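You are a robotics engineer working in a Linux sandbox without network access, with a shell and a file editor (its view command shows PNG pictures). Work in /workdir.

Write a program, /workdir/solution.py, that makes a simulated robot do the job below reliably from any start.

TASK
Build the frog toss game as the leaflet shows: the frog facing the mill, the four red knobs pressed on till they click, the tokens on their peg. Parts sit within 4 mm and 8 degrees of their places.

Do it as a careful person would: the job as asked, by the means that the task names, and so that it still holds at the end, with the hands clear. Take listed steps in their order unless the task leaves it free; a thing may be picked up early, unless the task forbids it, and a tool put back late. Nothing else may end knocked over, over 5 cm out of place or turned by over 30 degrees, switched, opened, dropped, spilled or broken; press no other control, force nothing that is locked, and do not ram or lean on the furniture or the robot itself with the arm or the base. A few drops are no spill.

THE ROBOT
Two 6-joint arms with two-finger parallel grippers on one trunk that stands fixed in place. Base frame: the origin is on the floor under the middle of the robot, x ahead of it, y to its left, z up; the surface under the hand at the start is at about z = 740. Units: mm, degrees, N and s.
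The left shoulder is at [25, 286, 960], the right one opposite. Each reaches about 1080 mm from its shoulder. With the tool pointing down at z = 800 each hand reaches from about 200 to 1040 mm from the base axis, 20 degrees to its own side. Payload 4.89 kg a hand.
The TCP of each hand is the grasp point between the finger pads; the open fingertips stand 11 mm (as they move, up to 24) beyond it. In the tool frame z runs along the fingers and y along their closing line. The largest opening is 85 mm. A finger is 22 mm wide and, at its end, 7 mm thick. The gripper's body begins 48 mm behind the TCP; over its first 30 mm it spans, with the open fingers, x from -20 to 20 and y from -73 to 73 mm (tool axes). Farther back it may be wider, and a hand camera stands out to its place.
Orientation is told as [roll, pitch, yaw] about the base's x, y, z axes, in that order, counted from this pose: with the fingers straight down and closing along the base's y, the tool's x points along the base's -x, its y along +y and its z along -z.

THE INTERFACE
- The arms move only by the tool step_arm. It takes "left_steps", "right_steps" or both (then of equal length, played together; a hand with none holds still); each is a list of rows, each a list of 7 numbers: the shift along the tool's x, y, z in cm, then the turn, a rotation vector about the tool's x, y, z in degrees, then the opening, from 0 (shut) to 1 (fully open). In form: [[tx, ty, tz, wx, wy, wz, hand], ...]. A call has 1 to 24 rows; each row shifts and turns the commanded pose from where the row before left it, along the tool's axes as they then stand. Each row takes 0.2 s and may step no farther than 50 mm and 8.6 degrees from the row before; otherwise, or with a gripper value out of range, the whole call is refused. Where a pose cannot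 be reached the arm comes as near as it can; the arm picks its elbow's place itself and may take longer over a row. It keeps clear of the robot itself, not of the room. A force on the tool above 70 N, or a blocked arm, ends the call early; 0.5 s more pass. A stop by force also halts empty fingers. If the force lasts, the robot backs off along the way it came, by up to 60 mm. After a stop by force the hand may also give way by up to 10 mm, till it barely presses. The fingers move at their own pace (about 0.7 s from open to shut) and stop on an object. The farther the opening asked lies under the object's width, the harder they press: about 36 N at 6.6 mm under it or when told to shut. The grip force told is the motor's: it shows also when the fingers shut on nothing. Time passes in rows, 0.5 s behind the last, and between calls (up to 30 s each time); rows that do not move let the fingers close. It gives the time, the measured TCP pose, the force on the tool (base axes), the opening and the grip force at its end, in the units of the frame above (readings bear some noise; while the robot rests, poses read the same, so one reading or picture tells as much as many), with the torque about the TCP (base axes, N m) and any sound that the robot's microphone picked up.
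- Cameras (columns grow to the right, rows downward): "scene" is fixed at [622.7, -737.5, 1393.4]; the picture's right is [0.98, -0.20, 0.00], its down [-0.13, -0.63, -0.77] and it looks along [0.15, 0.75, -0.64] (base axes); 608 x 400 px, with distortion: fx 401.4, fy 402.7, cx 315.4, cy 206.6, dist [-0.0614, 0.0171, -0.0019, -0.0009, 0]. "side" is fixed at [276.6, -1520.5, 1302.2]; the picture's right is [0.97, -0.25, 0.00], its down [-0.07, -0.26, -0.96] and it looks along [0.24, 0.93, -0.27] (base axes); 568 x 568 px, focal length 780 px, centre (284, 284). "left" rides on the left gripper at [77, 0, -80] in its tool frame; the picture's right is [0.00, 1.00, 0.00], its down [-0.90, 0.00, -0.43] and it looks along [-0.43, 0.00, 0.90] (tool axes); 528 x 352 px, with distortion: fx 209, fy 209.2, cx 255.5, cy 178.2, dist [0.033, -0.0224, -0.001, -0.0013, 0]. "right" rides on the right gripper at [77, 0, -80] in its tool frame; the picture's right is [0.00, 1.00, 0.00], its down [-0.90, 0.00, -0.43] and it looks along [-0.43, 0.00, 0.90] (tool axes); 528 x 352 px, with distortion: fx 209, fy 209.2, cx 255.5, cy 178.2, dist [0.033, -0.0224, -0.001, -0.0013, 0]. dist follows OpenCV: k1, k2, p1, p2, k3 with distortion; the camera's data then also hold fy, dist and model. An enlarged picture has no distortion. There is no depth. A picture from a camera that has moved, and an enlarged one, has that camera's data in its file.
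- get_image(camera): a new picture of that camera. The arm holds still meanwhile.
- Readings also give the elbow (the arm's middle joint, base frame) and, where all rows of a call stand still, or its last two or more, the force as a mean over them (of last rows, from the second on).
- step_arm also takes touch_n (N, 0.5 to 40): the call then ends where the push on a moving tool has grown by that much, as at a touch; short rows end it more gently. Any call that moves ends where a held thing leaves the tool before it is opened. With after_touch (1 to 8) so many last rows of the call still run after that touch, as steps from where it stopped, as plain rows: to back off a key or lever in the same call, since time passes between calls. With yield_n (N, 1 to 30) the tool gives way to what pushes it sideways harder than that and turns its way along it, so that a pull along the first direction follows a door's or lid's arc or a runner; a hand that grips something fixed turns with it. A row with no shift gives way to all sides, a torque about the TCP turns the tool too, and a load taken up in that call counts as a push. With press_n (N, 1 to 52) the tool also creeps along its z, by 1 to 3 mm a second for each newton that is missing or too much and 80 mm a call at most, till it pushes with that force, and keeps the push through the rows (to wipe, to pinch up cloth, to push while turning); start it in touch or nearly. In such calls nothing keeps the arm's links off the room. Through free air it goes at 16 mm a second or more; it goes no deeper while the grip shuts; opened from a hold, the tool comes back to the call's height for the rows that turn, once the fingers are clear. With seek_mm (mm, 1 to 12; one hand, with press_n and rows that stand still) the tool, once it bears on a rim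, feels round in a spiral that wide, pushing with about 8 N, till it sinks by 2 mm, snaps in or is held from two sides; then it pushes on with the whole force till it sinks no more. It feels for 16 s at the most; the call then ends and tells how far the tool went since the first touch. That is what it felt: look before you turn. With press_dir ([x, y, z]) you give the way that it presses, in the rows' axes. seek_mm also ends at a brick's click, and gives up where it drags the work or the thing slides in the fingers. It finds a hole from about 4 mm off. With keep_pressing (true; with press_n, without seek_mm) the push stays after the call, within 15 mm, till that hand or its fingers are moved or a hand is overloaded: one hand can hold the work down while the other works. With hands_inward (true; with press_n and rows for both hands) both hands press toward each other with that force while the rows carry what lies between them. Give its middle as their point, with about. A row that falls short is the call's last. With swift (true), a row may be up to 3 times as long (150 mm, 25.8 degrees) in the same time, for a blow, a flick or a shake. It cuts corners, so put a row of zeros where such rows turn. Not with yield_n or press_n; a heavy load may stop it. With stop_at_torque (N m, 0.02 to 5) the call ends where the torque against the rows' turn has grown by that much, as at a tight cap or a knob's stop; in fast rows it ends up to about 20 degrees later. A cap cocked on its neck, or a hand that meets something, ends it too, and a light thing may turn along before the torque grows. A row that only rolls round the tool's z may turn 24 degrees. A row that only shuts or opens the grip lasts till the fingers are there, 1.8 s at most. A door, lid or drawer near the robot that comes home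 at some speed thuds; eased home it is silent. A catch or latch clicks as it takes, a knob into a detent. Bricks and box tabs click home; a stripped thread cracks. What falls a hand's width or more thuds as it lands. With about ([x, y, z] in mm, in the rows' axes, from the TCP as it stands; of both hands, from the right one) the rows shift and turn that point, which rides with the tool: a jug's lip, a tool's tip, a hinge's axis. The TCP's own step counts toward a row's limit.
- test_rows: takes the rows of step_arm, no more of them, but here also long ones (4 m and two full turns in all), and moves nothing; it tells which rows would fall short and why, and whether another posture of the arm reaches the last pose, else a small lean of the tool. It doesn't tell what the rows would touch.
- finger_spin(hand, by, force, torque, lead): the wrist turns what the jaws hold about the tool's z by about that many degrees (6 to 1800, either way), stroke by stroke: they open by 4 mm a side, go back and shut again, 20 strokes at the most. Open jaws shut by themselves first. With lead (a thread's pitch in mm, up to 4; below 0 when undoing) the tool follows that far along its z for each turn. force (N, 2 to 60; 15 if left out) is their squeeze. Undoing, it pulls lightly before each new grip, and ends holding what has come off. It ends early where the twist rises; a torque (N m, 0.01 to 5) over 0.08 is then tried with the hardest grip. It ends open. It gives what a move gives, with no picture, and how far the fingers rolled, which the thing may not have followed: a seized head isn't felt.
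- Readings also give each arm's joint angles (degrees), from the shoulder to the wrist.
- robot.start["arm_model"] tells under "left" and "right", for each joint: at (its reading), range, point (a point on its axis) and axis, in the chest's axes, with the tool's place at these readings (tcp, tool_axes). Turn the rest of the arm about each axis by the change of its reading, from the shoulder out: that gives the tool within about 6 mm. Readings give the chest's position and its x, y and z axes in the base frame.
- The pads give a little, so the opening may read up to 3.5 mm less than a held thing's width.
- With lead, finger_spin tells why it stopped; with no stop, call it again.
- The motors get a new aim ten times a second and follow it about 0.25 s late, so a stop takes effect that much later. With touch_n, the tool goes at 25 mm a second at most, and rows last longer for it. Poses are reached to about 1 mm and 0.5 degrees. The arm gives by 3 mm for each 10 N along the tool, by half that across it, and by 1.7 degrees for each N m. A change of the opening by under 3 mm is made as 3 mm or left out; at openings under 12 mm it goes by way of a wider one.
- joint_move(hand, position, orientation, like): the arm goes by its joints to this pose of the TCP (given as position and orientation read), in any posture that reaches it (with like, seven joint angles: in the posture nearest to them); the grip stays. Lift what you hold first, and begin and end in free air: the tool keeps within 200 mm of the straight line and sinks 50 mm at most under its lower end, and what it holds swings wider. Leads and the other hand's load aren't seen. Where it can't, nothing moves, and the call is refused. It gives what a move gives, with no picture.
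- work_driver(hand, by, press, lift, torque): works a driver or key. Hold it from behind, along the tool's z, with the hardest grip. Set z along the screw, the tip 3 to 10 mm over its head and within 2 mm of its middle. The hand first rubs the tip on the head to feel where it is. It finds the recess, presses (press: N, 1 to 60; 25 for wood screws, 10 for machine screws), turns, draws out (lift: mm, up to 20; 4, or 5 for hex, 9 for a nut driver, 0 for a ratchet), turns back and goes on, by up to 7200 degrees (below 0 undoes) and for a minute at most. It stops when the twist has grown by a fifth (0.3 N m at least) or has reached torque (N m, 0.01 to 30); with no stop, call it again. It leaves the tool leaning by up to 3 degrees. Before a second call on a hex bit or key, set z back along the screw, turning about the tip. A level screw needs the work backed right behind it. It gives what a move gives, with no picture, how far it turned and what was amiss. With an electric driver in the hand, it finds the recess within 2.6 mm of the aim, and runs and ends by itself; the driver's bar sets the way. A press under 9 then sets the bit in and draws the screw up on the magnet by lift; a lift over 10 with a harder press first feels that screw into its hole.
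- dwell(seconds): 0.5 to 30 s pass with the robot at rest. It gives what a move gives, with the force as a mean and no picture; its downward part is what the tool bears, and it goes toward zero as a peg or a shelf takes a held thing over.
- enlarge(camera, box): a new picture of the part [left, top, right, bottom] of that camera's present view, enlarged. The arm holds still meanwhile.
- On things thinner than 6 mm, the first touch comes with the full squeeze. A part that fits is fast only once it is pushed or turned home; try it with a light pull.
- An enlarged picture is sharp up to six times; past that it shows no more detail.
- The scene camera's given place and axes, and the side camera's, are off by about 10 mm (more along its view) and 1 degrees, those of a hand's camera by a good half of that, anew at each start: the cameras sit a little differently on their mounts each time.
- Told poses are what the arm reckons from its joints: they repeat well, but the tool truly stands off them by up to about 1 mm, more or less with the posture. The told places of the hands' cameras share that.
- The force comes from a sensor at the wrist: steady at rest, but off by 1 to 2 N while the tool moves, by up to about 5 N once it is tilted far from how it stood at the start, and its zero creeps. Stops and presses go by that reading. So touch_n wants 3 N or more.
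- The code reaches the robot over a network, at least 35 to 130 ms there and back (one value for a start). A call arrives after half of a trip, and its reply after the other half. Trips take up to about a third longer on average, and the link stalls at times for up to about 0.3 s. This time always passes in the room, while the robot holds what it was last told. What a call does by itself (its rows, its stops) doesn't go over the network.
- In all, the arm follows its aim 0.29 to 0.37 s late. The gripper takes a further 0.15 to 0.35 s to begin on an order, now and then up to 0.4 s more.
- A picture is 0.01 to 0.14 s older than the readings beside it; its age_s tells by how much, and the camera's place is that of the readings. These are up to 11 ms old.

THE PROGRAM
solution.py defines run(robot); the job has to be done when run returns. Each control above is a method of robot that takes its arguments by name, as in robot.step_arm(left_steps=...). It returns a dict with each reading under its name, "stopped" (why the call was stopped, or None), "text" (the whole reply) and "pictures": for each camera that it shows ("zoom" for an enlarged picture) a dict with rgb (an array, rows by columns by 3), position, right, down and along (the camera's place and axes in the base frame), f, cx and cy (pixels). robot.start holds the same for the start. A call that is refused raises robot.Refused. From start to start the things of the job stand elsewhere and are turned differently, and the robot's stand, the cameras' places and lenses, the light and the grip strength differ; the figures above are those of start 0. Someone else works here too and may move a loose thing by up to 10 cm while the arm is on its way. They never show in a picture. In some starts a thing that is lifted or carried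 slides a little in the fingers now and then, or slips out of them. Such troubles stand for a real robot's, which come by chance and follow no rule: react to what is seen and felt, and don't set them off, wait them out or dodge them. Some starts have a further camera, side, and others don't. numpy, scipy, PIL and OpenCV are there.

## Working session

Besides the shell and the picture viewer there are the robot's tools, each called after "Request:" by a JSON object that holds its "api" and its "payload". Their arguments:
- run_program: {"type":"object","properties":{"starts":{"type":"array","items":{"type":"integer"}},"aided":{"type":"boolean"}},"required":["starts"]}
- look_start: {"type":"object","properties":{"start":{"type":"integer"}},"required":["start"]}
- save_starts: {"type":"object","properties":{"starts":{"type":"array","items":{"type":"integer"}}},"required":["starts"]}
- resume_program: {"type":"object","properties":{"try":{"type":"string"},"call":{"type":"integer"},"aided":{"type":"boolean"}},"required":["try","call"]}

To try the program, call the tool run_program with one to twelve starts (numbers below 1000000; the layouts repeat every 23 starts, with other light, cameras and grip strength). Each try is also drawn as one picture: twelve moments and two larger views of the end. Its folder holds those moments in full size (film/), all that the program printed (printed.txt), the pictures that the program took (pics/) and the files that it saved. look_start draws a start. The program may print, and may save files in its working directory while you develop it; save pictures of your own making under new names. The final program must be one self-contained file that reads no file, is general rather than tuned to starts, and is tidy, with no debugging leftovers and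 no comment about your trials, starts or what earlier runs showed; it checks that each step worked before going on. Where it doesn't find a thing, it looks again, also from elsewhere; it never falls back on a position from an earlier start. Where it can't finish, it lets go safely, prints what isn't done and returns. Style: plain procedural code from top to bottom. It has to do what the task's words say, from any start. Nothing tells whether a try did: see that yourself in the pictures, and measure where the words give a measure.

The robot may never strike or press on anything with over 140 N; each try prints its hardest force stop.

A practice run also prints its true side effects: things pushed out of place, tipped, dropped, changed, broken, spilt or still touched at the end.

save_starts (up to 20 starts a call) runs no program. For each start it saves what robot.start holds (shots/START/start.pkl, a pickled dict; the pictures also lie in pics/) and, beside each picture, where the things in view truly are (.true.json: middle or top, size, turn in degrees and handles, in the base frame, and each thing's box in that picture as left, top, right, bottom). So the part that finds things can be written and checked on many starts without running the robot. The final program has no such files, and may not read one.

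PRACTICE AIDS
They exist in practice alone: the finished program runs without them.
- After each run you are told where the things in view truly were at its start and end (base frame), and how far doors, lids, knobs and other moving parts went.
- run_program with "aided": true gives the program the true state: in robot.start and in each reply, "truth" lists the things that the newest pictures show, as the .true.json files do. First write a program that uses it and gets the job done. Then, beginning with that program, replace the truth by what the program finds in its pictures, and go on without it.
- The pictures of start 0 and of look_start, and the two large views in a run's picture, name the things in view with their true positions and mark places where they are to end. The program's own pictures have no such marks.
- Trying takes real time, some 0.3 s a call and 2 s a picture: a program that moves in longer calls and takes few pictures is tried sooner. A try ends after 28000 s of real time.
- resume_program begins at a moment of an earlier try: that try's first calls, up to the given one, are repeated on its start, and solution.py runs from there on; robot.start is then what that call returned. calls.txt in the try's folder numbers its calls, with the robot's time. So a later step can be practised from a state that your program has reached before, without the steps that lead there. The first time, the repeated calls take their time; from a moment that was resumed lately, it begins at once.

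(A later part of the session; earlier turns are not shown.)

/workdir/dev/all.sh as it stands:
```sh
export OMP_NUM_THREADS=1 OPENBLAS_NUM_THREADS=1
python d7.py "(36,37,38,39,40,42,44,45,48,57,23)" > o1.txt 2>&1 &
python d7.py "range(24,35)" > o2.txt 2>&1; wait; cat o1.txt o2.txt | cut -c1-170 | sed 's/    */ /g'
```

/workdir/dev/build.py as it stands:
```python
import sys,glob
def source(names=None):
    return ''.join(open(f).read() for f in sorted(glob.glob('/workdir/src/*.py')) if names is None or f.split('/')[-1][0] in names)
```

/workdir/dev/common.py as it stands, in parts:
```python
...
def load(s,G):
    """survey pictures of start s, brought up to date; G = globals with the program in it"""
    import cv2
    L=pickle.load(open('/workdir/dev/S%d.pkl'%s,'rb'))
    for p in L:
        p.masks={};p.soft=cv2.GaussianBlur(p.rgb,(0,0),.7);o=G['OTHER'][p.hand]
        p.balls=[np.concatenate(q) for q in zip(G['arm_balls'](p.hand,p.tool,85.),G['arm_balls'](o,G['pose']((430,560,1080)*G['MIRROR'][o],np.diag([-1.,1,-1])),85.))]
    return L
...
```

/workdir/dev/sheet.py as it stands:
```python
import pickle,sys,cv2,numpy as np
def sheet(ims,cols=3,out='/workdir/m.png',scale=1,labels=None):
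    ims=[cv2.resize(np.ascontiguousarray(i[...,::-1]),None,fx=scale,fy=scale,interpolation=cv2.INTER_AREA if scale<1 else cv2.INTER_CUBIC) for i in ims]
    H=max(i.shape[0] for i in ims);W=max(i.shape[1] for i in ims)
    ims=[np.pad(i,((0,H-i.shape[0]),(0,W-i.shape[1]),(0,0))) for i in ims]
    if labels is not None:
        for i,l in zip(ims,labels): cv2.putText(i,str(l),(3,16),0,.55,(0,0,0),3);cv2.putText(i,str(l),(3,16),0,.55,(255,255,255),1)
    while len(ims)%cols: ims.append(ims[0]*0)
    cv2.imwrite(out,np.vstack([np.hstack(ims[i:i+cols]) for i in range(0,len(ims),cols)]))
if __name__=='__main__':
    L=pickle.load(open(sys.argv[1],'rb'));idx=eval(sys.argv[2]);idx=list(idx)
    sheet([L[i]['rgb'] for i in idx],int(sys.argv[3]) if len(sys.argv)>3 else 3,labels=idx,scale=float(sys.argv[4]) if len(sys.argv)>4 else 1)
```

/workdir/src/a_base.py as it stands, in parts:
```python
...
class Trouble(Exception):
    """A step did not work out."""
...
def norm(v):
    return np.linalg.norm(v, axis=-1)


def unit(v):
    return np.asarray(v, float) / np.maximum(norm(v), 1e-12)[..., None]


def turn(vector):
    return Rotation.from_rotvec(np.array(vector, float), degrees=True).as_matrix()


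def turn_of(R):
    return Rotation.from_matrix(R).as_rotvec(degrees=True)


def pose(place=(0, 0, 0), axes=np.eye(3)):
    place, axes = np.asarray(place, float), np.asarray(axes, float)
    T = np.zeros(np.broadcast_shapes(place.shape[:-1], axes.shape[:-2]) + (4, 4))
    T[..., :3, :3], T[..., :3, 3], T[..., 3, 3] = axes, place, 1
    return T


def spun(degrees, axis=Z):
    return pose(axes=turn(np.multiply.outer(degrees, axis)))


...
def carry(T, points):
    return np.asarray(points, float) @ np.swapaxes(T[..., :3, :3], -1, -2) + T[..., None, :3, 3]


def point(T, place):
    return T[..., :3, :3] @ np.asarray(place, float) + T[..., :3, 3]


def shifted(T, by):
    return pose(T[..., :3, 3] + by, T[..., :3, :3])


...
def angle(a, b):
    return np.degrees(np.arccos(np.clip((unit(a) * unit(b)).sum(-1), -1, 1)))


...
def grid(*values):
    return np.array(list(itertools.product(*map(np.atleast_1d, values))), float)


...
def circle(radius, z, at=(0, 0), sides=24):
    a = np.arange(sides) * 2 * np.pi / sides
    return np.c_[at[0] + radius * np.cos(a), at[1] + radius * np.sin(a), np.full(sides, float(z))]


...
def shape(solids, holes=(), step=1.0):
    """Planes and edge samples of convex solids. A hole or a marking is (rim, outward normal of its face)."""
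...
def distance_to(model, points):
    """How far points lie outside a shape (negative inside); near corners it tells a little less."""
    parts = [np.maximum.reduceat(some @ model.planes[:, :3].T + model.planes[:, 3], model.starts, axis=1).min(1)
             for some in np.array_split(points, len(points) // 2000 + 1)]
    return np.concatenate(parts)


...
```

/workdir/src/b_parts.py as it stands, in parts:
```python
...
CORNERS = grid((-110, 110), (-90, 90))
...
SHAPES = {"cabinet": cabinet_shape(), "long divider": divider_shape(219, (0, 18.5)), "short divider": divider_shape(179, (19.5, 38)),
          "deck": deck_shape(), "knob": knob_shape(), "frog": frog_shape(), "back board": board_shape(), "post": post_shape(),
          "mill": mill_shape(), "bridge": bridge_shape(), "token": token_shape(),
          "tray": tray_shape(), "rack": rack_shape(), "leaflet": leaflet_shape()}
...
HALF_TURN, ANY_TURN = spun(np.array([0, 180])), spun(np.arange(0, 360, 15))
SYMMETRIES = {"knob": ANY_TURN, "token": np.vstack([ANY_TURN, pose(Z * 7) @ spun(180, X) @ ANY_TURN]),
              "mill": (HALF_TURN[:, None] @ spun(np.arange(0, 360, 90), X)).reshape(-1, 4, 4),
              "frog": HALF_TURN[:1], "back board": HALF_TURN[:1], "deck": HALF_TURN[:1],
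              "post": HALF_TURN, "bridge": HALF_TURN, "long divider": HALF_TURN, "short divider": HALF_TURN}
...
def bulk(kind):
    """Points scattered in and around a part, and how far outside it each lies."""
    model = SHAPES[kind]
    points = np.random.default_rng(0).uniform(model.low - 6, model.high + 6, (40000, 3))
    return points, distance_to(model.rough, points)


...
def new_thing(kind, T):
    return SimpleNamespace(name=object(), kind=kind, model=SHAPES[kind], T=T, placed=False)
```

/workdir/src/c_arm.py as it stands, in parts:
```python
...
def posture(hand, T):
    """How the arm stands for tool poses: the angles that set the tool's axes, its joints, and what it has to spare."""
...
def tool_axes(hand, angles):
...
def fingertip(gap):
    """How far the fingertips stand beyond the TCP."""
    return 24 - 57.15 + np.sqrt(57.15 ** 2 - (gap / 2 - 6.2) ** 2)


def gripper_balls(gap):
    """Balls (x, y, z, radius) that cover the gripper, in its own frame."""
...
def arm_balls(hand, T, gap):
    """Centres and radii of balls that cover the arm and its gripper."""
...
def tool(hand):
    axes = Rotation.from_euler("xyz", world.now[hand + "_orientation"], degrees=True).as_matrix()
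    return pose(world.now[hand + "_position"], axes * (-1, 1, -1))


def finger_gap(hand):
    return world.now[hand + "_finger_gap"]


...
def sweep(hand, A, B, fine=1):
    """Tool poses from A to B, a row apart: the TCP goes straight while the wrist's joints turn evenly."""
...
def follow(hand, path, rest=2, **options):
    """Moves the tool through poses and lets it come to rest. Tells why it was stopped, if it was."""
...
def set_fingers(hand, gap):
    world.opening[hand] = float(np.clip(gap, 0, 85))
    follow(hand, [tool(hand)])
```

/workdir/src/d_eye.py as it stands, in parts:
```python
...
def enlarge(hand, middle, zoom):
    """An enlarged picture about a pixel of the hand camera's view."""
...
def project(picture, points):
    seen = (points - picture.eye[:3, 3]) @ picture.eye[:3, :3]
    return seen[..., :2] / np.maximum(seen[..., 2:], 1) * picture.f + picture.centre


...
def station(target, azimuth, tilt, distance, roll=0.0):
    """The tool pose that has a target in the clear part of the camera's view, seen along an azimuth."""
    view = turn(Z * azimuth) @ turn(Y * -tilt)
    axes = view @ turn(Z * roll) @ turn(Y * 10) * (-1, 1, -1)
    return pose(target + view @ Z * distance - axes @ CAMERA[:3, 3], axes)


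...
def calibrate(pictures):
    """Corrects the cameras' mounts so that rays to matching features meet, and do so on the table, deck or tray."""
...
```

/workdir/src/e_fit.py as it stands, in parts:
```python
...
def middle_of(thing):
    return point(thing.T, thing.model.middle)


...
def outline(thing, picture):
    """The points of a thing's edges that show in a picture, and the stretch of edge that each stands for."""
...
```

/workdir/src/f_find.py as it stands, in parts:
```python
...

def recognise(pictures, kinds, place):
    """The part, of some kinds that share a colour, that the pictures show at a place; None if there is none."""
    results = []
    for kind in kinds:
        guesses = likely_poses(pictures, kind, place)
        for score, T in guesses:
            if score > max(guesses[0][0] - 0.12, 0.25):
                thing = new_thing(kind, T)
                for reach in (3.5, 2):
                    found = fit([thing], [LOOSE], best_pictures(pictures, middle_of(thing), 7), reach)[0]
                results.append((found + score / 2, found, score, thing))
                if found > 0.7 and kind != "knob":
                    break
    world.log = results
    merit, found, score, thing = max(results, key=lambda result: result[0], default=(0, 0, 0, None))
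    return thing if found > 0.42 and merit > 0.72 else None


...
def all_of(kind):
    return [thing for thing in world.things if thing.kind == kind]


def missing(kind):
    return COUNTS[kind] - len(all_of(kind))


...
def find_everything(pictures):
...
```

View /workdir/m.png

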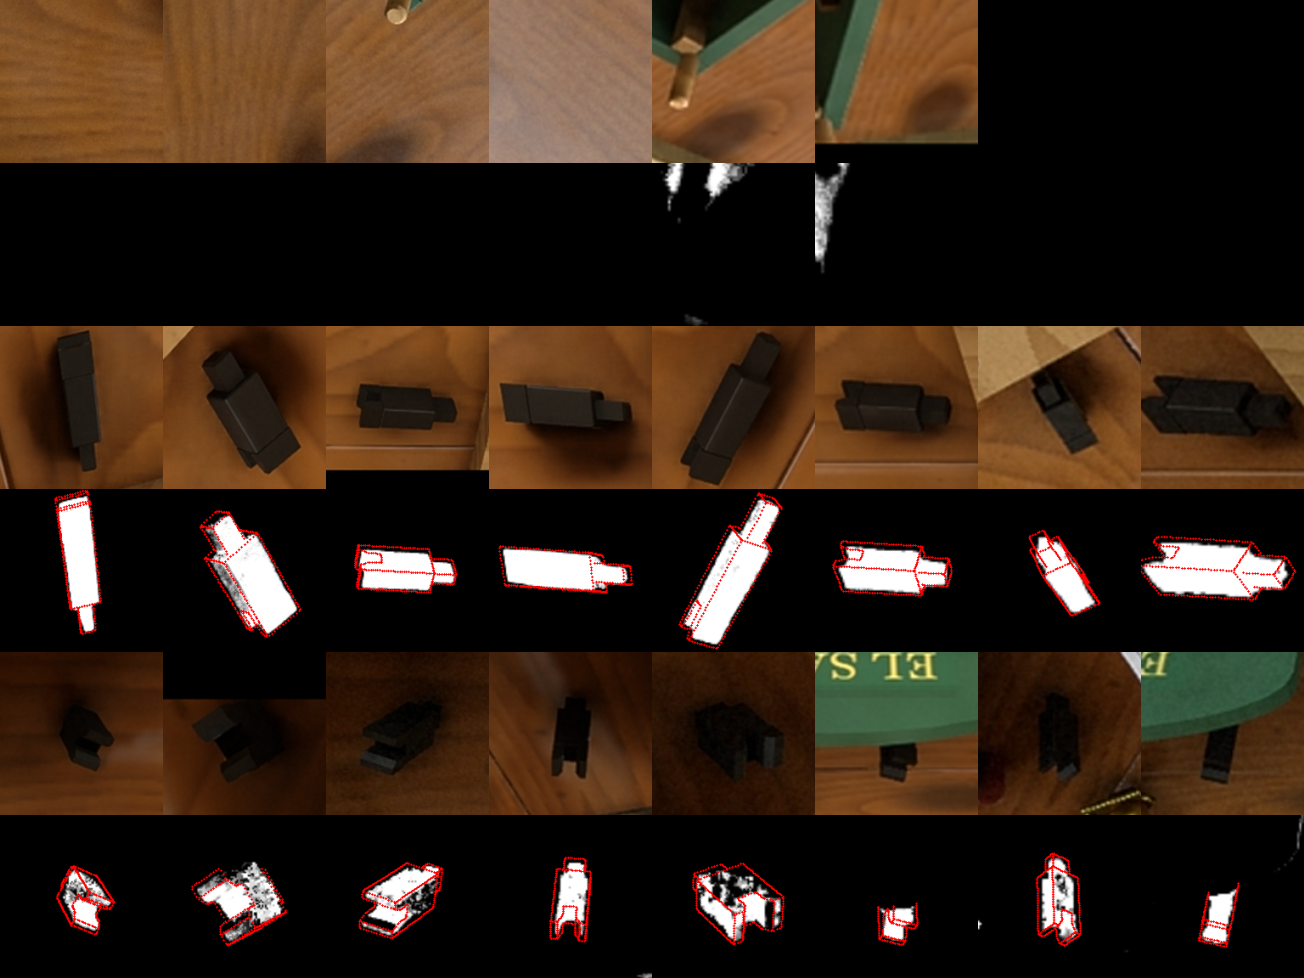

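```bash
cd /workdir; python - <<'EOF'
s=open('src/f_find.py').read()
s=s.replace('''                results.append((found + score / 2, found, score, thing))
                if found > 0.7''','''                thing.found = found
                results += [(found + score / 2, found, score, thing)] * plausible(thing)
                if found > 0.7''')
s=s.replace('max(guesses[0][0] - 0.12, 0.25)','max(guesses[0][0] - 0.12, 0.33)')
s=s.replace('''def recognise(''','''def plausible(thing):
    """Whether a thing rests on something without being sunk into it."""
    dots = carry(thing.T, thing.model.dots)
    gaps = [distance_to(other.model.rough, carry(inv(other.T), dots)) for other in world.things
            if norm(middle_of(other) - middle_of(thing)) < other.model.radius + thing.model.radius]
    gaps = np.sort(np.min([dots[:, 2] - TABLE] + gaps, 0))
    return bool(gaps[0] < 6 and gaps[22] > -2.5)


def recognise(''')
open('src/f_find.py','w').write(s)
s=open('src/b_parts.py').read()
s=s.replace('T=T, placed=False)','T=T, found=1.0, placed=False)')
open('src/b_parts.py','w').write(s)
EOF
cat > src/g_plan.py <<'EOF'


# ---------------------------------------------------------------- room for the arms

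def room(centres, radii, things, enough=15.0):
    """How far sets of balls stay from the table and from things; no more than enough is told."""
    flat, sizes = centres.reshape(-1, 3), np.broadcast_to(radii, centres.shape[:-1]).ravel()
    gaps = np.minimum(flat[:, 2] - sizes - TABLE, enough)
    for thing in things:
        corners = carry(thing.T, box(*zip(thing.model.low, thing.model.high)))
        near = np.arange(len(flat))
        for axis in (1, 0, 2):
            beyond = np.maximum(corners[:, axis].min() - flat[near, axis], flat[near, axis] - corners[:, axis].max())
            near = near[beyond < sizes[near] + gaps[near]]
        if len(near):
            gaps[near] = np.minimum(gaps[near], distance_to(thing.model.rough, carry(inv(thing.T), flat[near])) - sizes[near])
    return gaps.reshape(centres.shape[:-1]).min(-1)


def arm_room(hand, T, gap, things, enough=15.0):
    """The same for an arm at tool poses. Its big links count as a little bigger than they are."""
    centres, radii = arm_balls(hand, T, gap)
    return room(centres, radii + np.minimum(radii * 0.2, 8) * (radii > 15), things, enough)


def arms_apart(hand, T, gap):
    """How far an arm at tool poses stays from the other arm."""
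    centres, radii = arm_balls(hand, T, gap)
    others, sizes = arm_balls(OTHER[hand], tool(OTHER[hand]), finger_gap(OTHER[hand]))
    mine, theirs = radii > 7, sizes > 7
    return (norm(centres[..., mine, None, :] - others[theirs]) - radii[mine, None] - sizes[theirs]).min((-1, -2))


def obstacles(*but):
    return [thing for thing in world.things if all(thing is not other for other in but)]


def path_room(hand, path):
    """For each pose on a path, how clear the arm and what it holds stay; below zero where the arm cannot go."""
    held = world.held[hand]
    things = obstacles(*world.held.values())
    gaps = np.minimum(arm_room(hand, path, finger_gap(hand), things), arms_apart(hand, path, finger_gap(hand)) - 12)
    if held:
        gaps = np.minimum(gaps, room(carry(path @ held.grip, held.model.dots), 3.0, things))
    return np.where(posture(hand, path).spare < -1, -99, gaps)


def route(hand, goal):
    """Tool poses that lead clear of everything to a goal, as low and direct as may be; None if none are found."""
    start = tool(hand)
    ends = path_room(hand, np.array([start, goal]))
    low, upright = max(start[2, 3], goal[2, 3]), np.array([1, 0.4, 0.4, 1])
    for rise, draw_in, right_up in itertools.product((None, 0, 30, 70, 130, 220), (0, 60, 160), (False, True)):
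        stops = []
        for T in (start, goal) if rise is not None else ():
            inward = unit(SHOULDER * MIRROR[hand] - T[:3, 3]) * (draw_in, draw_in, 0)
            axes = tool_axes(hand, posture(hand, T).angles * upright) if right_up else T[:3, :3]
            stops.append(pose((*T[:2, 3], low + rise) + inward, axes))
        legs = list(zip([start] + stops, stops + [goal]))
        path = np.vstack([sweep(hand, A, B, 4) for A, B in legs])
        away = [norm(path[:, :3, 3] - T[:3, 3]) for T in (start, goal)]
        if (path_room(hand, path) >= np.min([np.full(len(path), 10), *(ends[:, None] - 0.5 + np.array(away) / 8)], 0).clip(-5)).all():
            return np.vstack([sweep(hand, A, B) for A, B in legs])
    return None


# ---------------------------------------------------------------- ways to hold a part

PINCHES = {"long divider": [(Y, 6, grid((0, 30), 0, 28))],
           "short divider": [(Y, 6, grid((22, 40), 0, 28))],
           "deck": [(Y, 44, grid(0, 40, 21))],
           "knob": [(X, 18.6, grid(0, 0, (11, 14)))],
           "frog": [(X, 40.6, grid(0, (2, 8), 17)), (Y, 38.6, grid((-13, 13), 0, 14))],
           "back board": [(Y, 8, np.array([(x, 0, 76 - abs(x) / 5) for x in (0, -30, 30, -60, 60)]))],
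           "post": [(X, 12, grid(0, 0, (25, 31))), (Y, 16, grid(0, 0, (25, 33)))],
           "mill": [(Y, 27.2, grid(0, 0, (0, 9)))],
           "bridge": [(Y, 14, np.array([(0, 0, 51), (18, 0, 44)])), (X, 58, grid(0, 0, 24))],
           "token": [(X, 32, grid(0, 0, 3.5))]}


@functools.cache
def grips(kind):
    """Tool poses in a part's frame that pinch it, their widths, and a cost for the less secure ones."""
    points, depth = bulk(kind)
    centre, found = points[depth < 0].mean(0), []
    for axis, width, contacts in PINCHES[kind]:
        contact, lean, roll, deep, aside = grid(range(len(contacts)), range(0, 360, 15), (0, 180), (2.5, 5, 9, 14), (-6, 0, 6)).T
        contact = contacts[contact.astype(int)]
        axes = turn(lean[:, None] * axis) @ np.c_[np.cross(axis, -Z), axis, -Z] @ turn(roll[:, None] * Z)
        T = pose(contact, axes) @ pose(np.c_[aside, 0 * aside, deep - fingertip(width)])
        balls = gripper_balls(width + 1.5)
        gaps = distance_to(SHAPES[kind].rough, carry(T, balls[:, :3]).reshape(-1, 3)).reshape(len(T), -1) - balls[:, 3]
        costs = 2.5 / deep + abs(aside) / 15 + norm((contact - centre)[:, :2]) / 60
        found.append([v[(gaps.min(1) > -0.6) & (gaps[:, balls[:, 3] > 5].min(1) > 3)] for v in (T, np.full(len(T), width), costs)])
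    return SimpleNamespace(**dict(zip(("T", "width", "cost"), map(np.concatenate, zip(*found)))))


def hold_costs(hand, kind, poses, chosen, things, own=()):
    """How awkward it is to hold a part with each chosen grip (columns) at each of its poses (rows); inf where it can't be."""
    grip, costs = grips(kind), np.full((len(poses), len(chosen)), np.inf)
    upward = poses[:, 2, :3] @ grip.T[chosen, :3, 2].T
    rows, columns = np.nonzero((upward < -0.48) & (abs(poses[:, 2, :3] @ grip.T[chosen, :3, 1].T) < 0.5))
    T = poses[rows] @ grip.T[chosen[columns]]
    spare = np.minimum(posture(hand, T).spare, posture(hand, shifted(T, Z * 50)).spare)
    cost = (np.degrees(np.arccos(-T[:, 2, 2].clip(-1, 1))) / 35) ** 2 + 4 * T[:, 2, 1] ** 2 + np.maximum(1 - spare / 30, 0) ** 2
    for width in np.unique(grip.width):
        some = np.flatnonzero((spare > 2) & (grip.width[chosen[columns]] == width))
        for opening, rise, others, needed in ((0, 0, things, 0.8), (8, 0, things, 0.8), (8, 14, [*things, *own], 0.8)):
            gaps = np.concatenate([arm_room(hand, shifted(T[part], Z * rise), width + opening, others, 6)
                                   for part in np.array_split(some, len(some) // 1500 + 1)])
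            cost[some] += 0.8 / np.maximum(gaps, needed)
            some = some[gaps > needed]
        costs[rows[some], columns[some]] = cost[some]
    return costs


def pick_costs(hand, part):
    """For each grip the least cost of taking a part where it is, and the pose of the part, among like ones, that has it."""
    poses = part.T @ SYMMETRIES[part.kind]
    costs = hold_costs(hand, part.kind, poses, np.arange(len(grips(part.kind).T)), obstacles(part), [part])
    return costs.min(0) + grips(part.kind).cost, poses[costs.argmin(0)]


def plan_move(part, targets, extra=0.0):
    """The cheapest way for one hand to bring a part to one of some poses, each with an extra cost; None if there is none."""
    plans = []
    for hand in HANDS:
        picks, poses = pick_costs(hand, part)
        chosen = np.flatnonzero(picks < np.inf)
        costs = hold_costs(hand, part.kind, targets, chosen, obstacles(part)) * 1.5 + picks[chosen] + np.reshape(extra, (-1, 1))
        if (costs < np.inf).any():
            row, column = np.unravel_index(costs.argmin(), costs.shape)
            grip = chosen[column]
            plans.append(SimpleNamespace(cost=costs.min(), hand=hand, source=poses[grip], target=targets[row],
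                                         grip=grips(part.kind).T[grip], width=grips(part.kind).width[grip]))
    return min(plans, key=lambda plan: plan.cost, default=None)


# ---------------------------------------------------------------- where the parts go

SEATS = {"long divider": [pose((0, 0, 10))], "short divider": [pose((0, 0, 10)) @ spun(90)], "deck": pose((0, 0, 50)) @ HALF_TURN,
         "knob": [pose((x, y, 12)) for x, y in CORNERS], "frog": [pose((0, 40, 18))], "back board": [pose((0, 88, 1))],
         "post": [pose((x, -24, 1)) for x in (-37, 37)], "mill": [pose((0, -24, 37.5))],
         "bridge": [pose((x, -6, 1)) for x in (-80, 80)], "token": [pose((0, -75, z)) for z in (16, 23, 30)]}


def base_of(kind):
    return all_of("cabinet" if kind in ("long divider", "short divider", "deck") else "deck")[0]
EOF
cat > dev/p1.py <<'EOF'
from common import *
import build; exec(build.source('abcdefg'))
print({k:len(grips(k).T) for k in PINCHES})
for s in eval(sys.argv[1]):
    world.things=[new_thing(*w) for w in pickle.load(open('W%d.pkl'%s,'rb'))];t0=time.time();out=[]
    for kind in SEATS:
        seats=list(SEATS[kind])
        if kind=='deck':
            c=base_of(kind);seats=[min(seats,key=lambda S:norm(point(c.T@S,(0,88,0))-middle_of(all_of('back board')[0])))]
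        for part in all_of(kind):
            opts=seats[:1] if kind=='token' else seats
            T=np.vstack([base_of(kind).T@S@SYMMETRIES[kind] for S in opts])
            p=plan_move(part,T)
            if p is None:
                pk=[pick_costs(h,part)[0].min() for h in HANDS]
                out.append('%s:NONE(pick %.1f %.1f at %s tilt %.0f)'%(kind,*pk,middle_of(part).round()[:2],angle(part.T[:3,2],Z)));k=0
            else:
                k=int(np.argmin([norm((base_of(kind).T@S)[:3,3]-p.target[:3,3]) for S in opts]))
                out.append('%s%s%.0f/%.0f:%.1f'%(kind[:2],p.hand[0].upper(),angle((p.source@p.grip)[:3,2],-Z),angle((p.target@p.grip)[:3,2],-Z),p.cost))
            part.T=base_of(kind).T@seats.pop(k)
    print('L%d'%(s%23),'%.0fs'%(time.time()-t0),' '.join(out),flush=True)
EOF
cd dev; export OMP_NUM_THREADS=1 OPENBLAS_NUM_THREADS=1; python p1.py "(44,)" & python p1.py "(36,)"; wait
```

```text
{'long divider': 301, 'short divider': 303, 'deck': 96, 'knob': 1152, 'frog': 1624, 'back board': 568, 'post': 2206, 'mill': 980, 'bridge': 1138, 'token': 576}
L21 14s loL0/0:1.3 shL0/0:1.6 deL0/0:2.0 knR45/45:7.0 knR15/15:3.1 knob:NONE(pick inf inf at [ 585. -225.] tilt 0) knR14/15:2.0 frR42/30:5.6 baR0/0:1.3 poL1/0:1.3 poL1/0:1.3 miR9/15:2.5 brL0/0:1.3 brR30/30:3.4 toL0/0:1.9 toL1/0:3.1 toL1/0:3.3
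{'long divider': 301, 'short divider': 303, 'deck': 96, 'knob': 1152, 'frog': 1624, 'back board': 568, 'post': 2206, 'mill': 980, 'bridge': 1138, 'token': 576}
L13 18s loL0/0:1.3 shL0/0:1.6 deL0/0:2.0 knob:NONE(pick inf inf at [ 667. -313.] tilt 86) knL16/15:2.0 knL1/0:1.5 knL1/0:1.4 frog:NONE(pick inf inf at [670.  71.] tilt 135) baR0/0:1.3 post:NONE(pick 1.9 1.9 at [784.   9.] tilt 90) poL1/0:1.3 miR30/30:3.2 brR0/0:1.5 brL15/15:2.4 toL1/0:1.9 toL0/0:3.1 toL0/0:3.1
```

```bash
cd /workdir; git add -A src dev/*.py dev/*.sh >/dev/null 2>&1; git commit -qm "find, plan" >/dev/null 2>&1
sed -n 1,12p runs/012_start44/calls.txt | cut -c1-200; python - <<'EOF'
import pickle
S=pickle.load(open('/workdir/shots/44/start.pkl','rb'));print(S.keys());print({k:v for k,v in S['pictures']['left'].items() if k!='rgb'})
EOF
```

```text
1 2.7 s step_arm
2 4.8 s step_arm
3 4.8 s enlarge
4 4.9 s enlarge
5 4.9 s enlarge
6 5.0 s enlarge
7 5.0 s enlarge
8 5.1 s enlarge
9 8.3 s step_arm
10 8.4 s enlarge
11 8.4 s enlarge
12 8.5 s enlarge
dict_keys(['stopped', 'text', 'time_s', 'left_position', 'left_orientation', 'left_wrist_force', 'left_torque', 'left_finger_gap', 'left_finger_force', 'left_joint angles', 'left_elbow', 'right_position', 'right_orientation', 'right_wrist_force', 'right_torque', 'right_finger_gap', 'right_finger_force', 'right_joint angles', 'right_elbow', 'chest position', 'chest axes', 'pictures', 'arm_model'])
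{'position': array([ 521.4,  116. , 1136.9]), 'right': array([-9.e-04,  1.e+00,  1.e-04]), 'down': array([9.029e-01, 8.000e-04, 4.299e-01]), 'along': array([ 4.299e-01,  4.000e-04, -9.029e-01]), 'f': 209.0, 'cx': 255.5, 'cy': 178.2, 'fy': 209.2, 'dist': array([ 0.033 , -0.0224, -0.001 , -0.0013,  0.    ]), 'model': 'radial', 'age_s': 0.102}
```

```bash
cd /workdir; cat > src/h_act.py <<'EOF'


# ---------------------------------------------------------------- moving and looking

def note(*words):
    print("%6.0f" % world.now["time_s"], *words)


def carry_along():
    """Keeps held parts with their hands, and set parts with the game."""
    for hand, part in world.held.items():
        if part:
            part.T = tool(hand) @ part.grip
    for part in world.things:
        if part.placed:
            part.T = base_of(part.kind).T @ part.seat


def move(hand, path, **options):
    stopped = follow(hand, path, **options)
    carry_along()
    return stopped


def travel(hand, goal):
    path = route(hand, goal)
    if path is None:
        raise Trouble(f"the {hand} arm finds no clear way")
    stopped = move(hand, path)
    if stopped:
        raise Trouble(f"the {hand} arm was stopped: {stopped}")


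def park(hand):
    goal = pose((430, 560, 1080) * MIRROR[hand], np.diag([-1, 1, -1]))
    if norm(tool(hand)[:3, 3] - goal[:3, 3]) > 10:
        travel(hand, goal)


def look_at(hand, points, margin=8):
    """A picture by a hand's camera that some points just fit into."""
    view = SimpleNamespace(eye=tool(hand) @ world.mount[hand], f=LENS.f, centre=LENS.centre)
    pixels = project(view, points).clip(0, LENS.size)
    low, high = pixels.min(0) - margin, pixels.max(0) + margin
    return enlarge(hand, (low + high) / 2, np.clip((LENS.size / (high - low)).min(), 1, 6))


def dots_of(thing):
    return carry(thing.T, thing.model.dots)


SURVEY = [(880, 100, 0, 45, 560), (680, 440, 80, 35, 430), (620, 230, 140, 20, 330), (890, 150, 0, 15, 380),
          (830, 150, -75, 35, 430), (670, 40, -135, 30, 480), (620, 330, 0, 20, 290)]


def survey():
    """Pictures of the whole table from stations of both hands."""
    pictures = []
    for hand in HANDS:
        park(OTHER[hand])
        side = MIRROR[hand][1]
        for x, y, azimuth, tilt, distance in SURVEY:
            goal = station(np.array([x, side * y, TABLE]), side * azimuth, tilt, distance)
            if route(hand, goal) is not None:
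                travel(hand, goal)
                pictures += [enlarge(hand, middle, 2.8) for middle in grid((100, 260, 420), (62, 165))]
    return pictures


# ---------------------------------------------------------------- taking and setting down

RESTING = (np.eye(3), (2, 2, 0.5, 1, 1, 4))
DEPTHS = {"long divider": 40, "short divider": 40, "deck": 23, "knob": 11, "frog": 12, "back board": 11, "post": 11, "mill": 10,
          "bridge": 11, "token": 30}


def widest_opening(hand, T, width, things):
    """The opening, at most 24 mm more than a part's width, that leaves the fingers the most room at a pose."""
    openings = np.minimum(width + np.array([5, 8, 12, 17, 24]), 85)
    gaps = [min(arm_room(hand, np.array([T, shifted(T, Z * 14)]), opening, things).min(), (opening - width) / 2) for opening in openings]
    return openings[np.argmax(gaps)]


def check_hold(hand, pictures=None):
    """Looks how a part sits in the fingers."""
    part = world.held[hand]
    if finger_gap(hand) < part.width - 4.5:
        raise Trouble(f"the {part.kind} is not in the fingers")
    pictures = [look_at(hand, dots_of(part))]
    before = part.T
    for reach in (4, 1.5):
        found = fit([part], [(tool(hand)[:3, :3], (1, 0.4, 1, 0.7, 3, 0.7))], pictures, reach)[0]
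    part.grip = inv(tool(hand)) @ part.T
    note("held", part.kind, "found %.2f gap %.1f" % (found, finger_gap(hand)), delta(before, part.T, part, tool(hand)))
    show(pictures, [part], "held")


def take(part, plan):
    hand, grasp = plan.hand, plan.source @ plan.grip
    park(OTHER[hand])
    world.opening[hand] = widest_opening(hand, grasp, plan.width, obstacles(part))
    rise = max(dots_of(part)[:, 2].max() - grasp[2, 3] + 45, 45)
    travel(hand, shifted(grasp, Z * rise))
    before, pictures = part.T, [look_at(hand, dots_of(part))]
    found = fit([part], [RESTING], pictures, 2.5)[0]
    note("hover", part.kind, hand, "found %.2f" % found, delta(before, part.T, part), "open", world.opening[hand])
    show(pictures, [part], "hover")
    grasp = part.T @ inv(before) @ grasp
    move(hand, [shifted(grasp, Z * (rise - 10))])
    stopped = move(hand, sweep(hand, tool(hand), grasp), touch_n=6)
    note("down", stopped, delta(grasp, tool(hand)))
    if tool(hand)[2, 3] > grasp[2, 3] + 2.5:
        raise Trouble("the fingers met something")
    set_fingers(hand, 0)
    part.grip, part.width, world.held[hand] = inv(plan.grip), plan.width, part
    offset = (inv(tool(hand)) @ grasp)[:3, 3] * (1, 0, 1)
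    part.grip = shifted(part.grip, offset) @ inv(plan.source) @ before
    note("shut gap %.1f" % finger_gap(hand), world.now[hand + "_wrist_force"])
    stopped = move(hand, sweep(hand, tool(hand), shifted(tool(hand), Z * 45)))
    check_hold(hand)


def let_go(hand):
    part = world.held[hand]
    set_fingers(hand, widest_opening(hand, tool(hand), part.width, obstacles(part)))
    world.held[hand] = None
    move(hand, sweep(hand, tool(hand), shifted(tool(hand), Z * max(dots_of(part)[:, 2].max() - tool(hand)[2, 3] + 45, 45))))


def set_in(hand, seat):
    part = world.held[hand]
    base, depth = base_of(part.kind), DEPTHS[part.kind] - (seat[2, 3] - 16 if part.kind == "token" else 0)

    def above(height):
        return shifted(base.T @ seat, Z * height) @ inv(part.grip)

    travel(hand, above(depth + 14))
    for _ in range(2):
        both = np.vstack([dots_of(part), carry(base.T @ seat, part.model.dots)])
        pictures = [look_at(hand, both), look_at(hand, np.vstack([both, dots_of(base)]))]
        before = part.T, base.T
        found = fit([part, base], [(tool(hand)[:3, :3], (0.5, 0.3, 0.5, 0.5, 1.5, 0.5)), STANDING], pictures, 2.5)
        part.grip = inv(tool(hand)) @ part.T
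        note("over", found.round(2), "part", delta(before[0], part.T, part), "base", delta(before[1], base.T, base))
        show(pictures, [part, base], "over")
        move(hand, [above(depth + 8), above(depth + 4)])
        note("   off", delta(above(depth + 4), tool(hand)))
    stopped = move(hand, [above(depth + 1), above(0), above(-1)], touch_n=6)
    note("down", stopped, delta(above(0), tool(hand)), world.now[hand + "_wrist_force"])
    if tool(hand)[2, 3] > above(2)[2, 3]:
        stopped = move(hand, [tool(hand)], press_n=12, seek_mm=3, press_dir=(-tool(hand)[2, :3]).tolist())
        note("seek", delta(above(0), tool(hand)), world.now["text"][:400])
    let_go(hand)
    part.placed, part.seat = True, seat
    carry_along()
    pictures = [look_at(hand, dots_of(part))]
    before = part.T
    found = fit([part], [(np.eye(3), (1, 1, 3, 3, 3, 3))], pictures, 2.5)[0]
    note("set", part.kind, "found %.2f" % found, delta(before, part.T, part))
    show(pictures, [part, base], "set")
EOF
cat > dev/harness.py <<'EOF'
# dev helpers, executed in the program's namespace
import pickle,os,time
np.set_printoptions(suppress=True,precision=2,linewidth=200)
def delta(A,B,thing=None,frame=None):
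    c=thing.model.middle if thing else np.zeros(3);R=np.eye(3) if frame is None else frame[:3,:3]
    return '[%5.2f %5.2f %5.2f |%5.2f %5.2f %5.2f]'%(*((point(B,c)-point(A,c))@R),*(turn_of(B[:3,:3]@A[:3,:3].T)@R))
SHOWN=[0]
def show(pictures,things,label):
    for p in pictures:
        im=cv2.resize(p.rgb,None,fx=1.25,fy=1.25,interpolation=cv2.INTER_CUBIC)
        for t,c in zip(things,[(0,255,255),(255,0,255),(0,255,0)]*9):
            for u in (project(p,outline(t,p)[0])+.5)*1.25-.5: cv2.circle(im,(int(u[0]*16),int(u[1]*16)),9,c,-1,cv2.LINE_AA,4)
        SHOWN[0]+=1;cv2.putText(im,'%d %s %s'%(SHOWN[0],label,things[0].kind if things else ''),(4,16),0,.55,(255,255,255),1)
        cv2.imwrite('v%03d_%s.jpg'%(SHOWN[0],label),im[...,::-1],[cv2.IMWRITE_JPEG_QUALITY,88])
class Counted:
    def __init__(s,robot,n=0): s.r=robot;s.n=n;s.start=robot.start;s.Refused=robot.Refused
    def __getattr__(s,k):
        def f(**a):
            s.n+=1;return getattr(s.r,k)(**a)
        return f
def checkpoint(label=''):
    T=[{k:v for k,v in vars(t).items() if k not in('model','name')} for t in world.things]
    held={h:[i for i,t in enumerate(world.things) if t is p] for h,p in world.held.items()}
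    rest={k:v for k,v in vars(world).items() if k not in('robot','now','things','held','log','logs','notes','pictures')}
    pickle.dump((T,held,rest,world.robot.n),open('ck%d.pkl'%world.robot.n,'wb'));print('--- call',world.robot.n,label,'cpu %.0f'%time.process_time())
def restore(robot,f):
    T,held,rest,n=pickle.load(open('/workdir/runs/'+f,'rb'));vars(world).update(rest);world.things=[]
    for d in T:
        t=new_thing(d['kind'],d['T']);vars(t).update(d);world.things.append(t)
    world.held={h:world.things[i[0]] if i else None for h,i in held.items()};world.robot=Counted(robot,n);world.now=robot.start;world.logs=[];world.notes=[]
EOF
cat > solution.py <<'EOF'
import sys; sys.path.insert(0,'/workdir/dev')
import build; exec(build.source('abcdefgh')); exec(open('/workdir/dev/harness.py').read())
RESUME=None
def run(robot):
    if RESUME: restore(robot,RESUME)
    else:
        vars(world).update(robot=Counted(robot),now=robot.start,opening={h:85. for h in HANDS},mount={h:CAMERA for h in HANDS},things=[],held={h:None for h in HANDS},logs=[],notes=[])
        pictures=survey();calibrate(pictures);find_everything(pictures);print({k:missing(k) for k in COUNTS if missing(k)})
    for kind in SEATS:
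        for part in all_of(kind):
            if part.placed: continue
            checkpoint(kind);base=base_of(kind)
            seats=[S for S in SEATS[kind] if not any(t.placed and norm(t.seat[:3,3]-S[:3,3]+0)<7-.5+(kind!='token')*20 for t in all_of(kind))]
            if kind=='deck': seats=[min(seats,key=lambda S:norm(point(base.T@S,(0,88,0))-middle_of(all_of('back board')[0])))]
            if kind=='token': seats=seats[:1]
            plan=plan_move(part,np.vstack([base.T@S@SYMMETRIES[kind] for S in seats]))
            if not plan: print('no plan',kind);continue
            part.T=plan.source
            note('plan',kind,plan.hand,'cost %.1f tilts %.0f %.0f'%(plan.cost,angle((plan.source@plan.grip)[:3,2],-Z),angle((plan.target@plan.grip)[:3,2],-Z)))
            take(part,plan);set_in(plan.hand,inv(base.T)@plan.target)
    checkpoint('end')
EOF
cd dev; export OMP_NUM_THREADS=1 OPENBLAS_NUM_THREADS=1; python p1.py "(23,24,27,28,29)" | tail -n +2 & python p1.py "(30,38,39,42,33)" | tail -n +2; wait
```

```text
L0 19s loL15/15:1.7 shL0/0:1.6 deL0/0:2.0 knR2/0:1.5 knL57/30:6.4 knob:NONE(pick inf 1.3 at [ 905. -308.] tilt 87) knL0/0:1.4 frL0/0:2.4 baR15/15:2.0 poR1/0:1.3 poR0/0:1.4 miR0/0:1.3 brR15/15:1.9 brL0/0:2.0 toL1/0:1.9 toL1/0:3.1 toL1/0:3.1
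L1 12s loL15/15:1.9 shL0/0:1.6 deL0/0:2.0 knob:NONE(pick 1.7 1.2 at [ 785. -117.] tilt 90) knR43/45:6.8 knL42/45:6.9 knR58/30:6.9 frL14/15:3.5 baR15/15:2.7 poL16/15:1.7 poR1/0:1.3 miR0/0:1.3 brL30/30:3.3 brR0/0:1.3 toL1/0:1.9 toL1/0:3.1 toR1/0:3.1
L4 15s loL0/0:1.3 shL0/0:1.6 deL0/0:2.0 knR57/30:6.3 knR42/45:6.9 knL1/0:1.9 knR2/0:2.5 frR0/0:2.4 baR0/0:1.3 poR16/15:1.7 poL1/0:1.3 miR0/0:1.3 brR0/0:1.6 brL0/0:1.3 toL1/0:1.9 toL1/0:3.1 toL1/0:3.1
L5 13s loL0/0:1.3 shL0/0:1.6 deL0/0:2.0 knL55/30:6.6 knR42/45:6.8 knob:NONE(pick 1.6 1.6 at [791. -17.] tilt 93) knR42/45:6.2 frR0/0:2.8 baR0/0:1.3 poL1/0:1.3 poL1/0:1.3 miR10/15:1.8 brR15/15:1.7 brR15/15:2.3 toL0/0:1.9 toL1/0:3.1 toL0/0:3.3
L6 18s loL0/0:1.3 shL0/0:1.6 deL0/0:2.0 knR42/45:6.8 knR43/45:7.0 knL1/0:1.5 knob:NONE(pick inf 2.1 at [ 943. -193.] tilt 1) frL0/0:2.5 baR0/0:1.3 poL0/0:1.3 poL1/0:1.7 miL0/0:1.3 brR0/0:1.3 brR1/0:1.3 toL0/0:1.9 toL1/0:3.1 toR0/0:3.1
L7 16s loL0/0:1.3 shL0/0:1.6 deL0/0:2.0 knR58/30:6.6 knL42/45:6.9 knL1/0:1.5 knR46/45:7.2 frR15/15:3.4 baR15/15:2.6 poL1/0:1.3 poR30/30:3.2 miR15/15:2.1 brL0/0:1.3 brR0/0:1.3 toL0/0:1.9 toL0/0:3.1 toL0/0:3.1
L15 23s loL0/0:1.3 shL0/0:1.6 deL0/0:2.0 knL0/0:1.4 knL1/0:1.4 knR1/0:2.4 knR15/15:4.1 frL0/0:2.4 baL30/30:4.8 poL15/15:2.1 post:NONE(pick 1.8 1.8 at [838.  11.] tilt 90) mill:NONE(pick inf inf at [723.  -2.] tilt 90) brR0/0:1.3 brL15/15:1.7 toL1/0:1.9 toL1/0:3.1 toL1/0:3.1
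L16 10s loL15/15:2.3 shL0/0:1.6 deL0/0:2.3 knR43/45:6.7 knR31/60:8.3 knR43/45:6.9 knob:NONE(pick inf 2.8 at [1003. -161.] tilt 1) frR0/0:2.6 baR15/15:1.8 poL15/15:1.9 poR14/15:1.8 miR45/45:6.5 brR0/0:1.3 bridge:NONE(pick inf 2.4 at [1059. -184.] tilt 0) toL0/0:1.9 toL1/0:3.1 toL14/15:3.5
L19 13s loL0/0:1.3 shL0/0:1.6 deL0/0:2.0 knob:NONE(pick 2.5 2.5 at [ 800. -116.] tilt 88) knR44/45:7.4 knR43/45:6.4 knob:NONE(pick inf inf at [987. 131.] tilt 88) frL1/0:2.7 baR0/0:1.3 poL0/0:1.3 post:NONE(pick inf inf at [585. 336.] tilt 94) miL0/0:1.3 brR0/0:1.3 brL0/0:1.3 toL1/0:1.9 toL1/0:3.1 toL1/0:3.1
L10 24s loL0/0:1.3 shL0/0:1.6 deL0/0:2.0 knL3/0:1.5 knR42/45:6.7 knL3/0:1.5 knR39/45:7.0 frR0/0:2.5 baR0/0:1.3 poL1/0:1.3 poL1/0:1.3 miR1/0:1.3 brL0/0:1.3 brR0/0:1.3 toL1/0:1.9 toL1/0:3.1 toL1/0:3.1
```

Request:
{"api": "run_program", "payload": {"starts": [27]}}

```text
start 27: the program crashed; ended at 637 s after 360 calls; force stops 0; side effects: sapo frog on the floor; sapo bridge1 is still touched; picture: runs/014_start27/film.png
truly, at the start (base frame, mm): green game cabinet middle [669.0, 139.0, 776.0], turned -161.0 degrees; long divider middle [866.0, 388.0, 767.0], turned -93.0 degrees; short divider middle [822.0, 390.0, 767.0], turned -93.0 degrees; cream game deck middle [643.0, 410.0, 763.0], turned 5.0 degrees; green back board middle [835.0, -155.0, 790.0], turned -90.0 degrees; brass frog middle [795.0, -370.0, 767.0], turned 96.0 degrees; black mill post middle [902.0, 177.0, 762.0], turned -40.0 degrees; blue bridge middle [520.0, -155.0, 768.0], turned -92.0 degrees; black mill post middle [908.0, -37.0, 762.0], turned -159.0 degrees; blue bridge middle [947.0, -217.0, 768.0], turned -167.0 degrees; red paddle mill middle [663.0, -335.0,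 754.0], turned 24.0 degrees; brass token middle [573.0, -80.0, 769.0], turned -90.0 degrees; brass token middle [573.0, -155.0, 769.0], turned -90.0 degrees; brass token middle [573.0, -230.0, 769.0], turned -90.0 degrees; red corner knob middle [755.0, -270.0, 765.0], turned -46.0 degrees; red corner knob middle [578.0, -302.0, 753.0], turned 70.0 degrees
truly, at the end (base frame, mm): green game cabinet middle [640.0, 146.0, 776.0], turned -153.0 degrees; long divider middle [645.0, 146.0, 767.0], turned -179.0 degrees; short divider middle [645.0, 146.0, 767.0], turned -94.0 degrees; cream game deck middle [640.0, 152.0, 817.0], turned -166.0 degrees; green back board middle [717.0, 43.0, 794.0], turned -160.0 degrees; brass frog middle [931.0, -2030.0, 17.0], turned 65.0 degrees; black mill post middle [728.0, 166.0, 754.0], turned 163.0 degrees; blue bridge middle [520.0, -155.0, 813.0], turned -92.0 degrees; black mill post middle [553.0, 157.0, 756.0], turned -77.0 degrees; blue bridge middle [580.0, 149.0, 812.0], turned -159.0 degrees; red paddle mill middle [666.0, 165.0, 820.0], turned 24.0 degrees; brass token middle [573.0, -80.0, 769.0], turned -90.0 degrees; brass token middle [573.0, -155.0, 769.0], turned -90.0 degrees; brass token middle [573.0, -230.0, 769.0], turned -90.0 degrees; red corner knob middle [676.0, 252.0, 757.0], turned -67.0 degrees; red corner knob middle [582.0, 16.0, 816.0], turned -158.0 degrees
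-0.01 | 0.01 -0.00 -0.27]
   570    off [-0.33 -0.53 -0.05 | 0.10  0.23 -0.39]
   572 down None [-0.03 -0.23 -1.05 | 0.46 -0.18  0.12] [0.1, -0.6, -0.7]
   575 set mill found 0.47 [-0.33 -0.37  0.26 |-1.39 -1.64  1.90]
--- call 333 bridge cpu 61
   575 plan bridge right cost 1.6 tilts 0 0
   580 hover bridge right found 0.97 [-0.34  0.03  0.23 | 0.28 -0.79  0.04] open 38
   585 down None [-0.20  0.26 -0.47 |-0.08 -0.08  0.01]
   587 shut gap 14.1 [-0.1, -0.1, -0.1]
   588 held bridge found 0.84 gap 14.1 [-1.39 -0.21  2.39 | 0.53 -1.24  0.09]
   593 over [0.78 0.19] part [-0.15 -0.08  0.24 |-0.38 -0.10 -0.21] base [-0.35 -0.51  0.15 | 0.01  0.02 -0.17]
   595    off [-0.21 -0.04  0.69 | 0.25  0.10  0.22]
   595 over [0.77 0.19] part [-0.12 -0.10  0.31 |-0.00 -0.06 -0.24] base [ 0.39 -0.77  0.06 |-0.01  0.01 -0.29]
   597    off [ 0.21  0.14  0.98 |-0.13 -0.41 -0.51]
   598 down stopped in row 2 (right hand): the force on the tool changed by as much as was asked; the commanded pose now lies on the row's line, as far along as the tool got [-0.39 -0.36 14.88 |-0.23  0.19 -0.11] [0.1, -0.8, -0.7]
   615 seek [ 0.81 -3.16 13.98 | 0.37 -0.02  0.08] time_s: 615.4
left_position: [431.0, 560.4, 1080.3]
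left_orientation: [-0.2, 0.1, 0.1]
left_wrist_force: [-0.1, -0.4, 0.8]
left_mean force: [-0.09, -0.35, 1.1]
left_torque: [0.04, -0.02, 0.0]
left_finger_gap: 36.1
left_finger_force: 0.1
left_joint angles: [-40.5, -15.7, 0.0, 112.5, 96.6, 89.9, -40.3]
left_elbow: [-22.9, 339.8, 1369.0]
right_position: [574.5, 108.7, 860.0]
right_orientation: [1.3, 
   619 set bridge found 0.23 [-0.11 -0.02  0.61 | 0.46  0.18  0.02]
--- call 352 bridge cpu 62
   619 plan bridge left cost 1.3 tilts 1 0
   629 hover bridge left found 0.94 [-0.60  0.47  0.31 |-0.07 -0.24 -0.09] open 38
   633 down None [ 0.17  0.14 -0.31 |-0.16  0.06 -0.01]
   635 shut gap 14.1 [0.1, -0.1, 1.1]
   636 held bridge found 0.83 gap 14.1 [ 0.32  0.18  0.81 |-0.01 -2.27 -0.92]
Traceback (most recent call last):
  File "solution.py", line 20, in run
    take(part,plan);set_in(plan.hand,inv(base.T)@plan.target)
                    ~~~~~~^^^^^^^^^^^^^^^^^^^^^^^^^^^^^^^^^^^
  File "<string>", line 1262, in set_in
  File "<string>", line 1153, in travel
<run_path>.Trouble: the left arm finds no clear way
```

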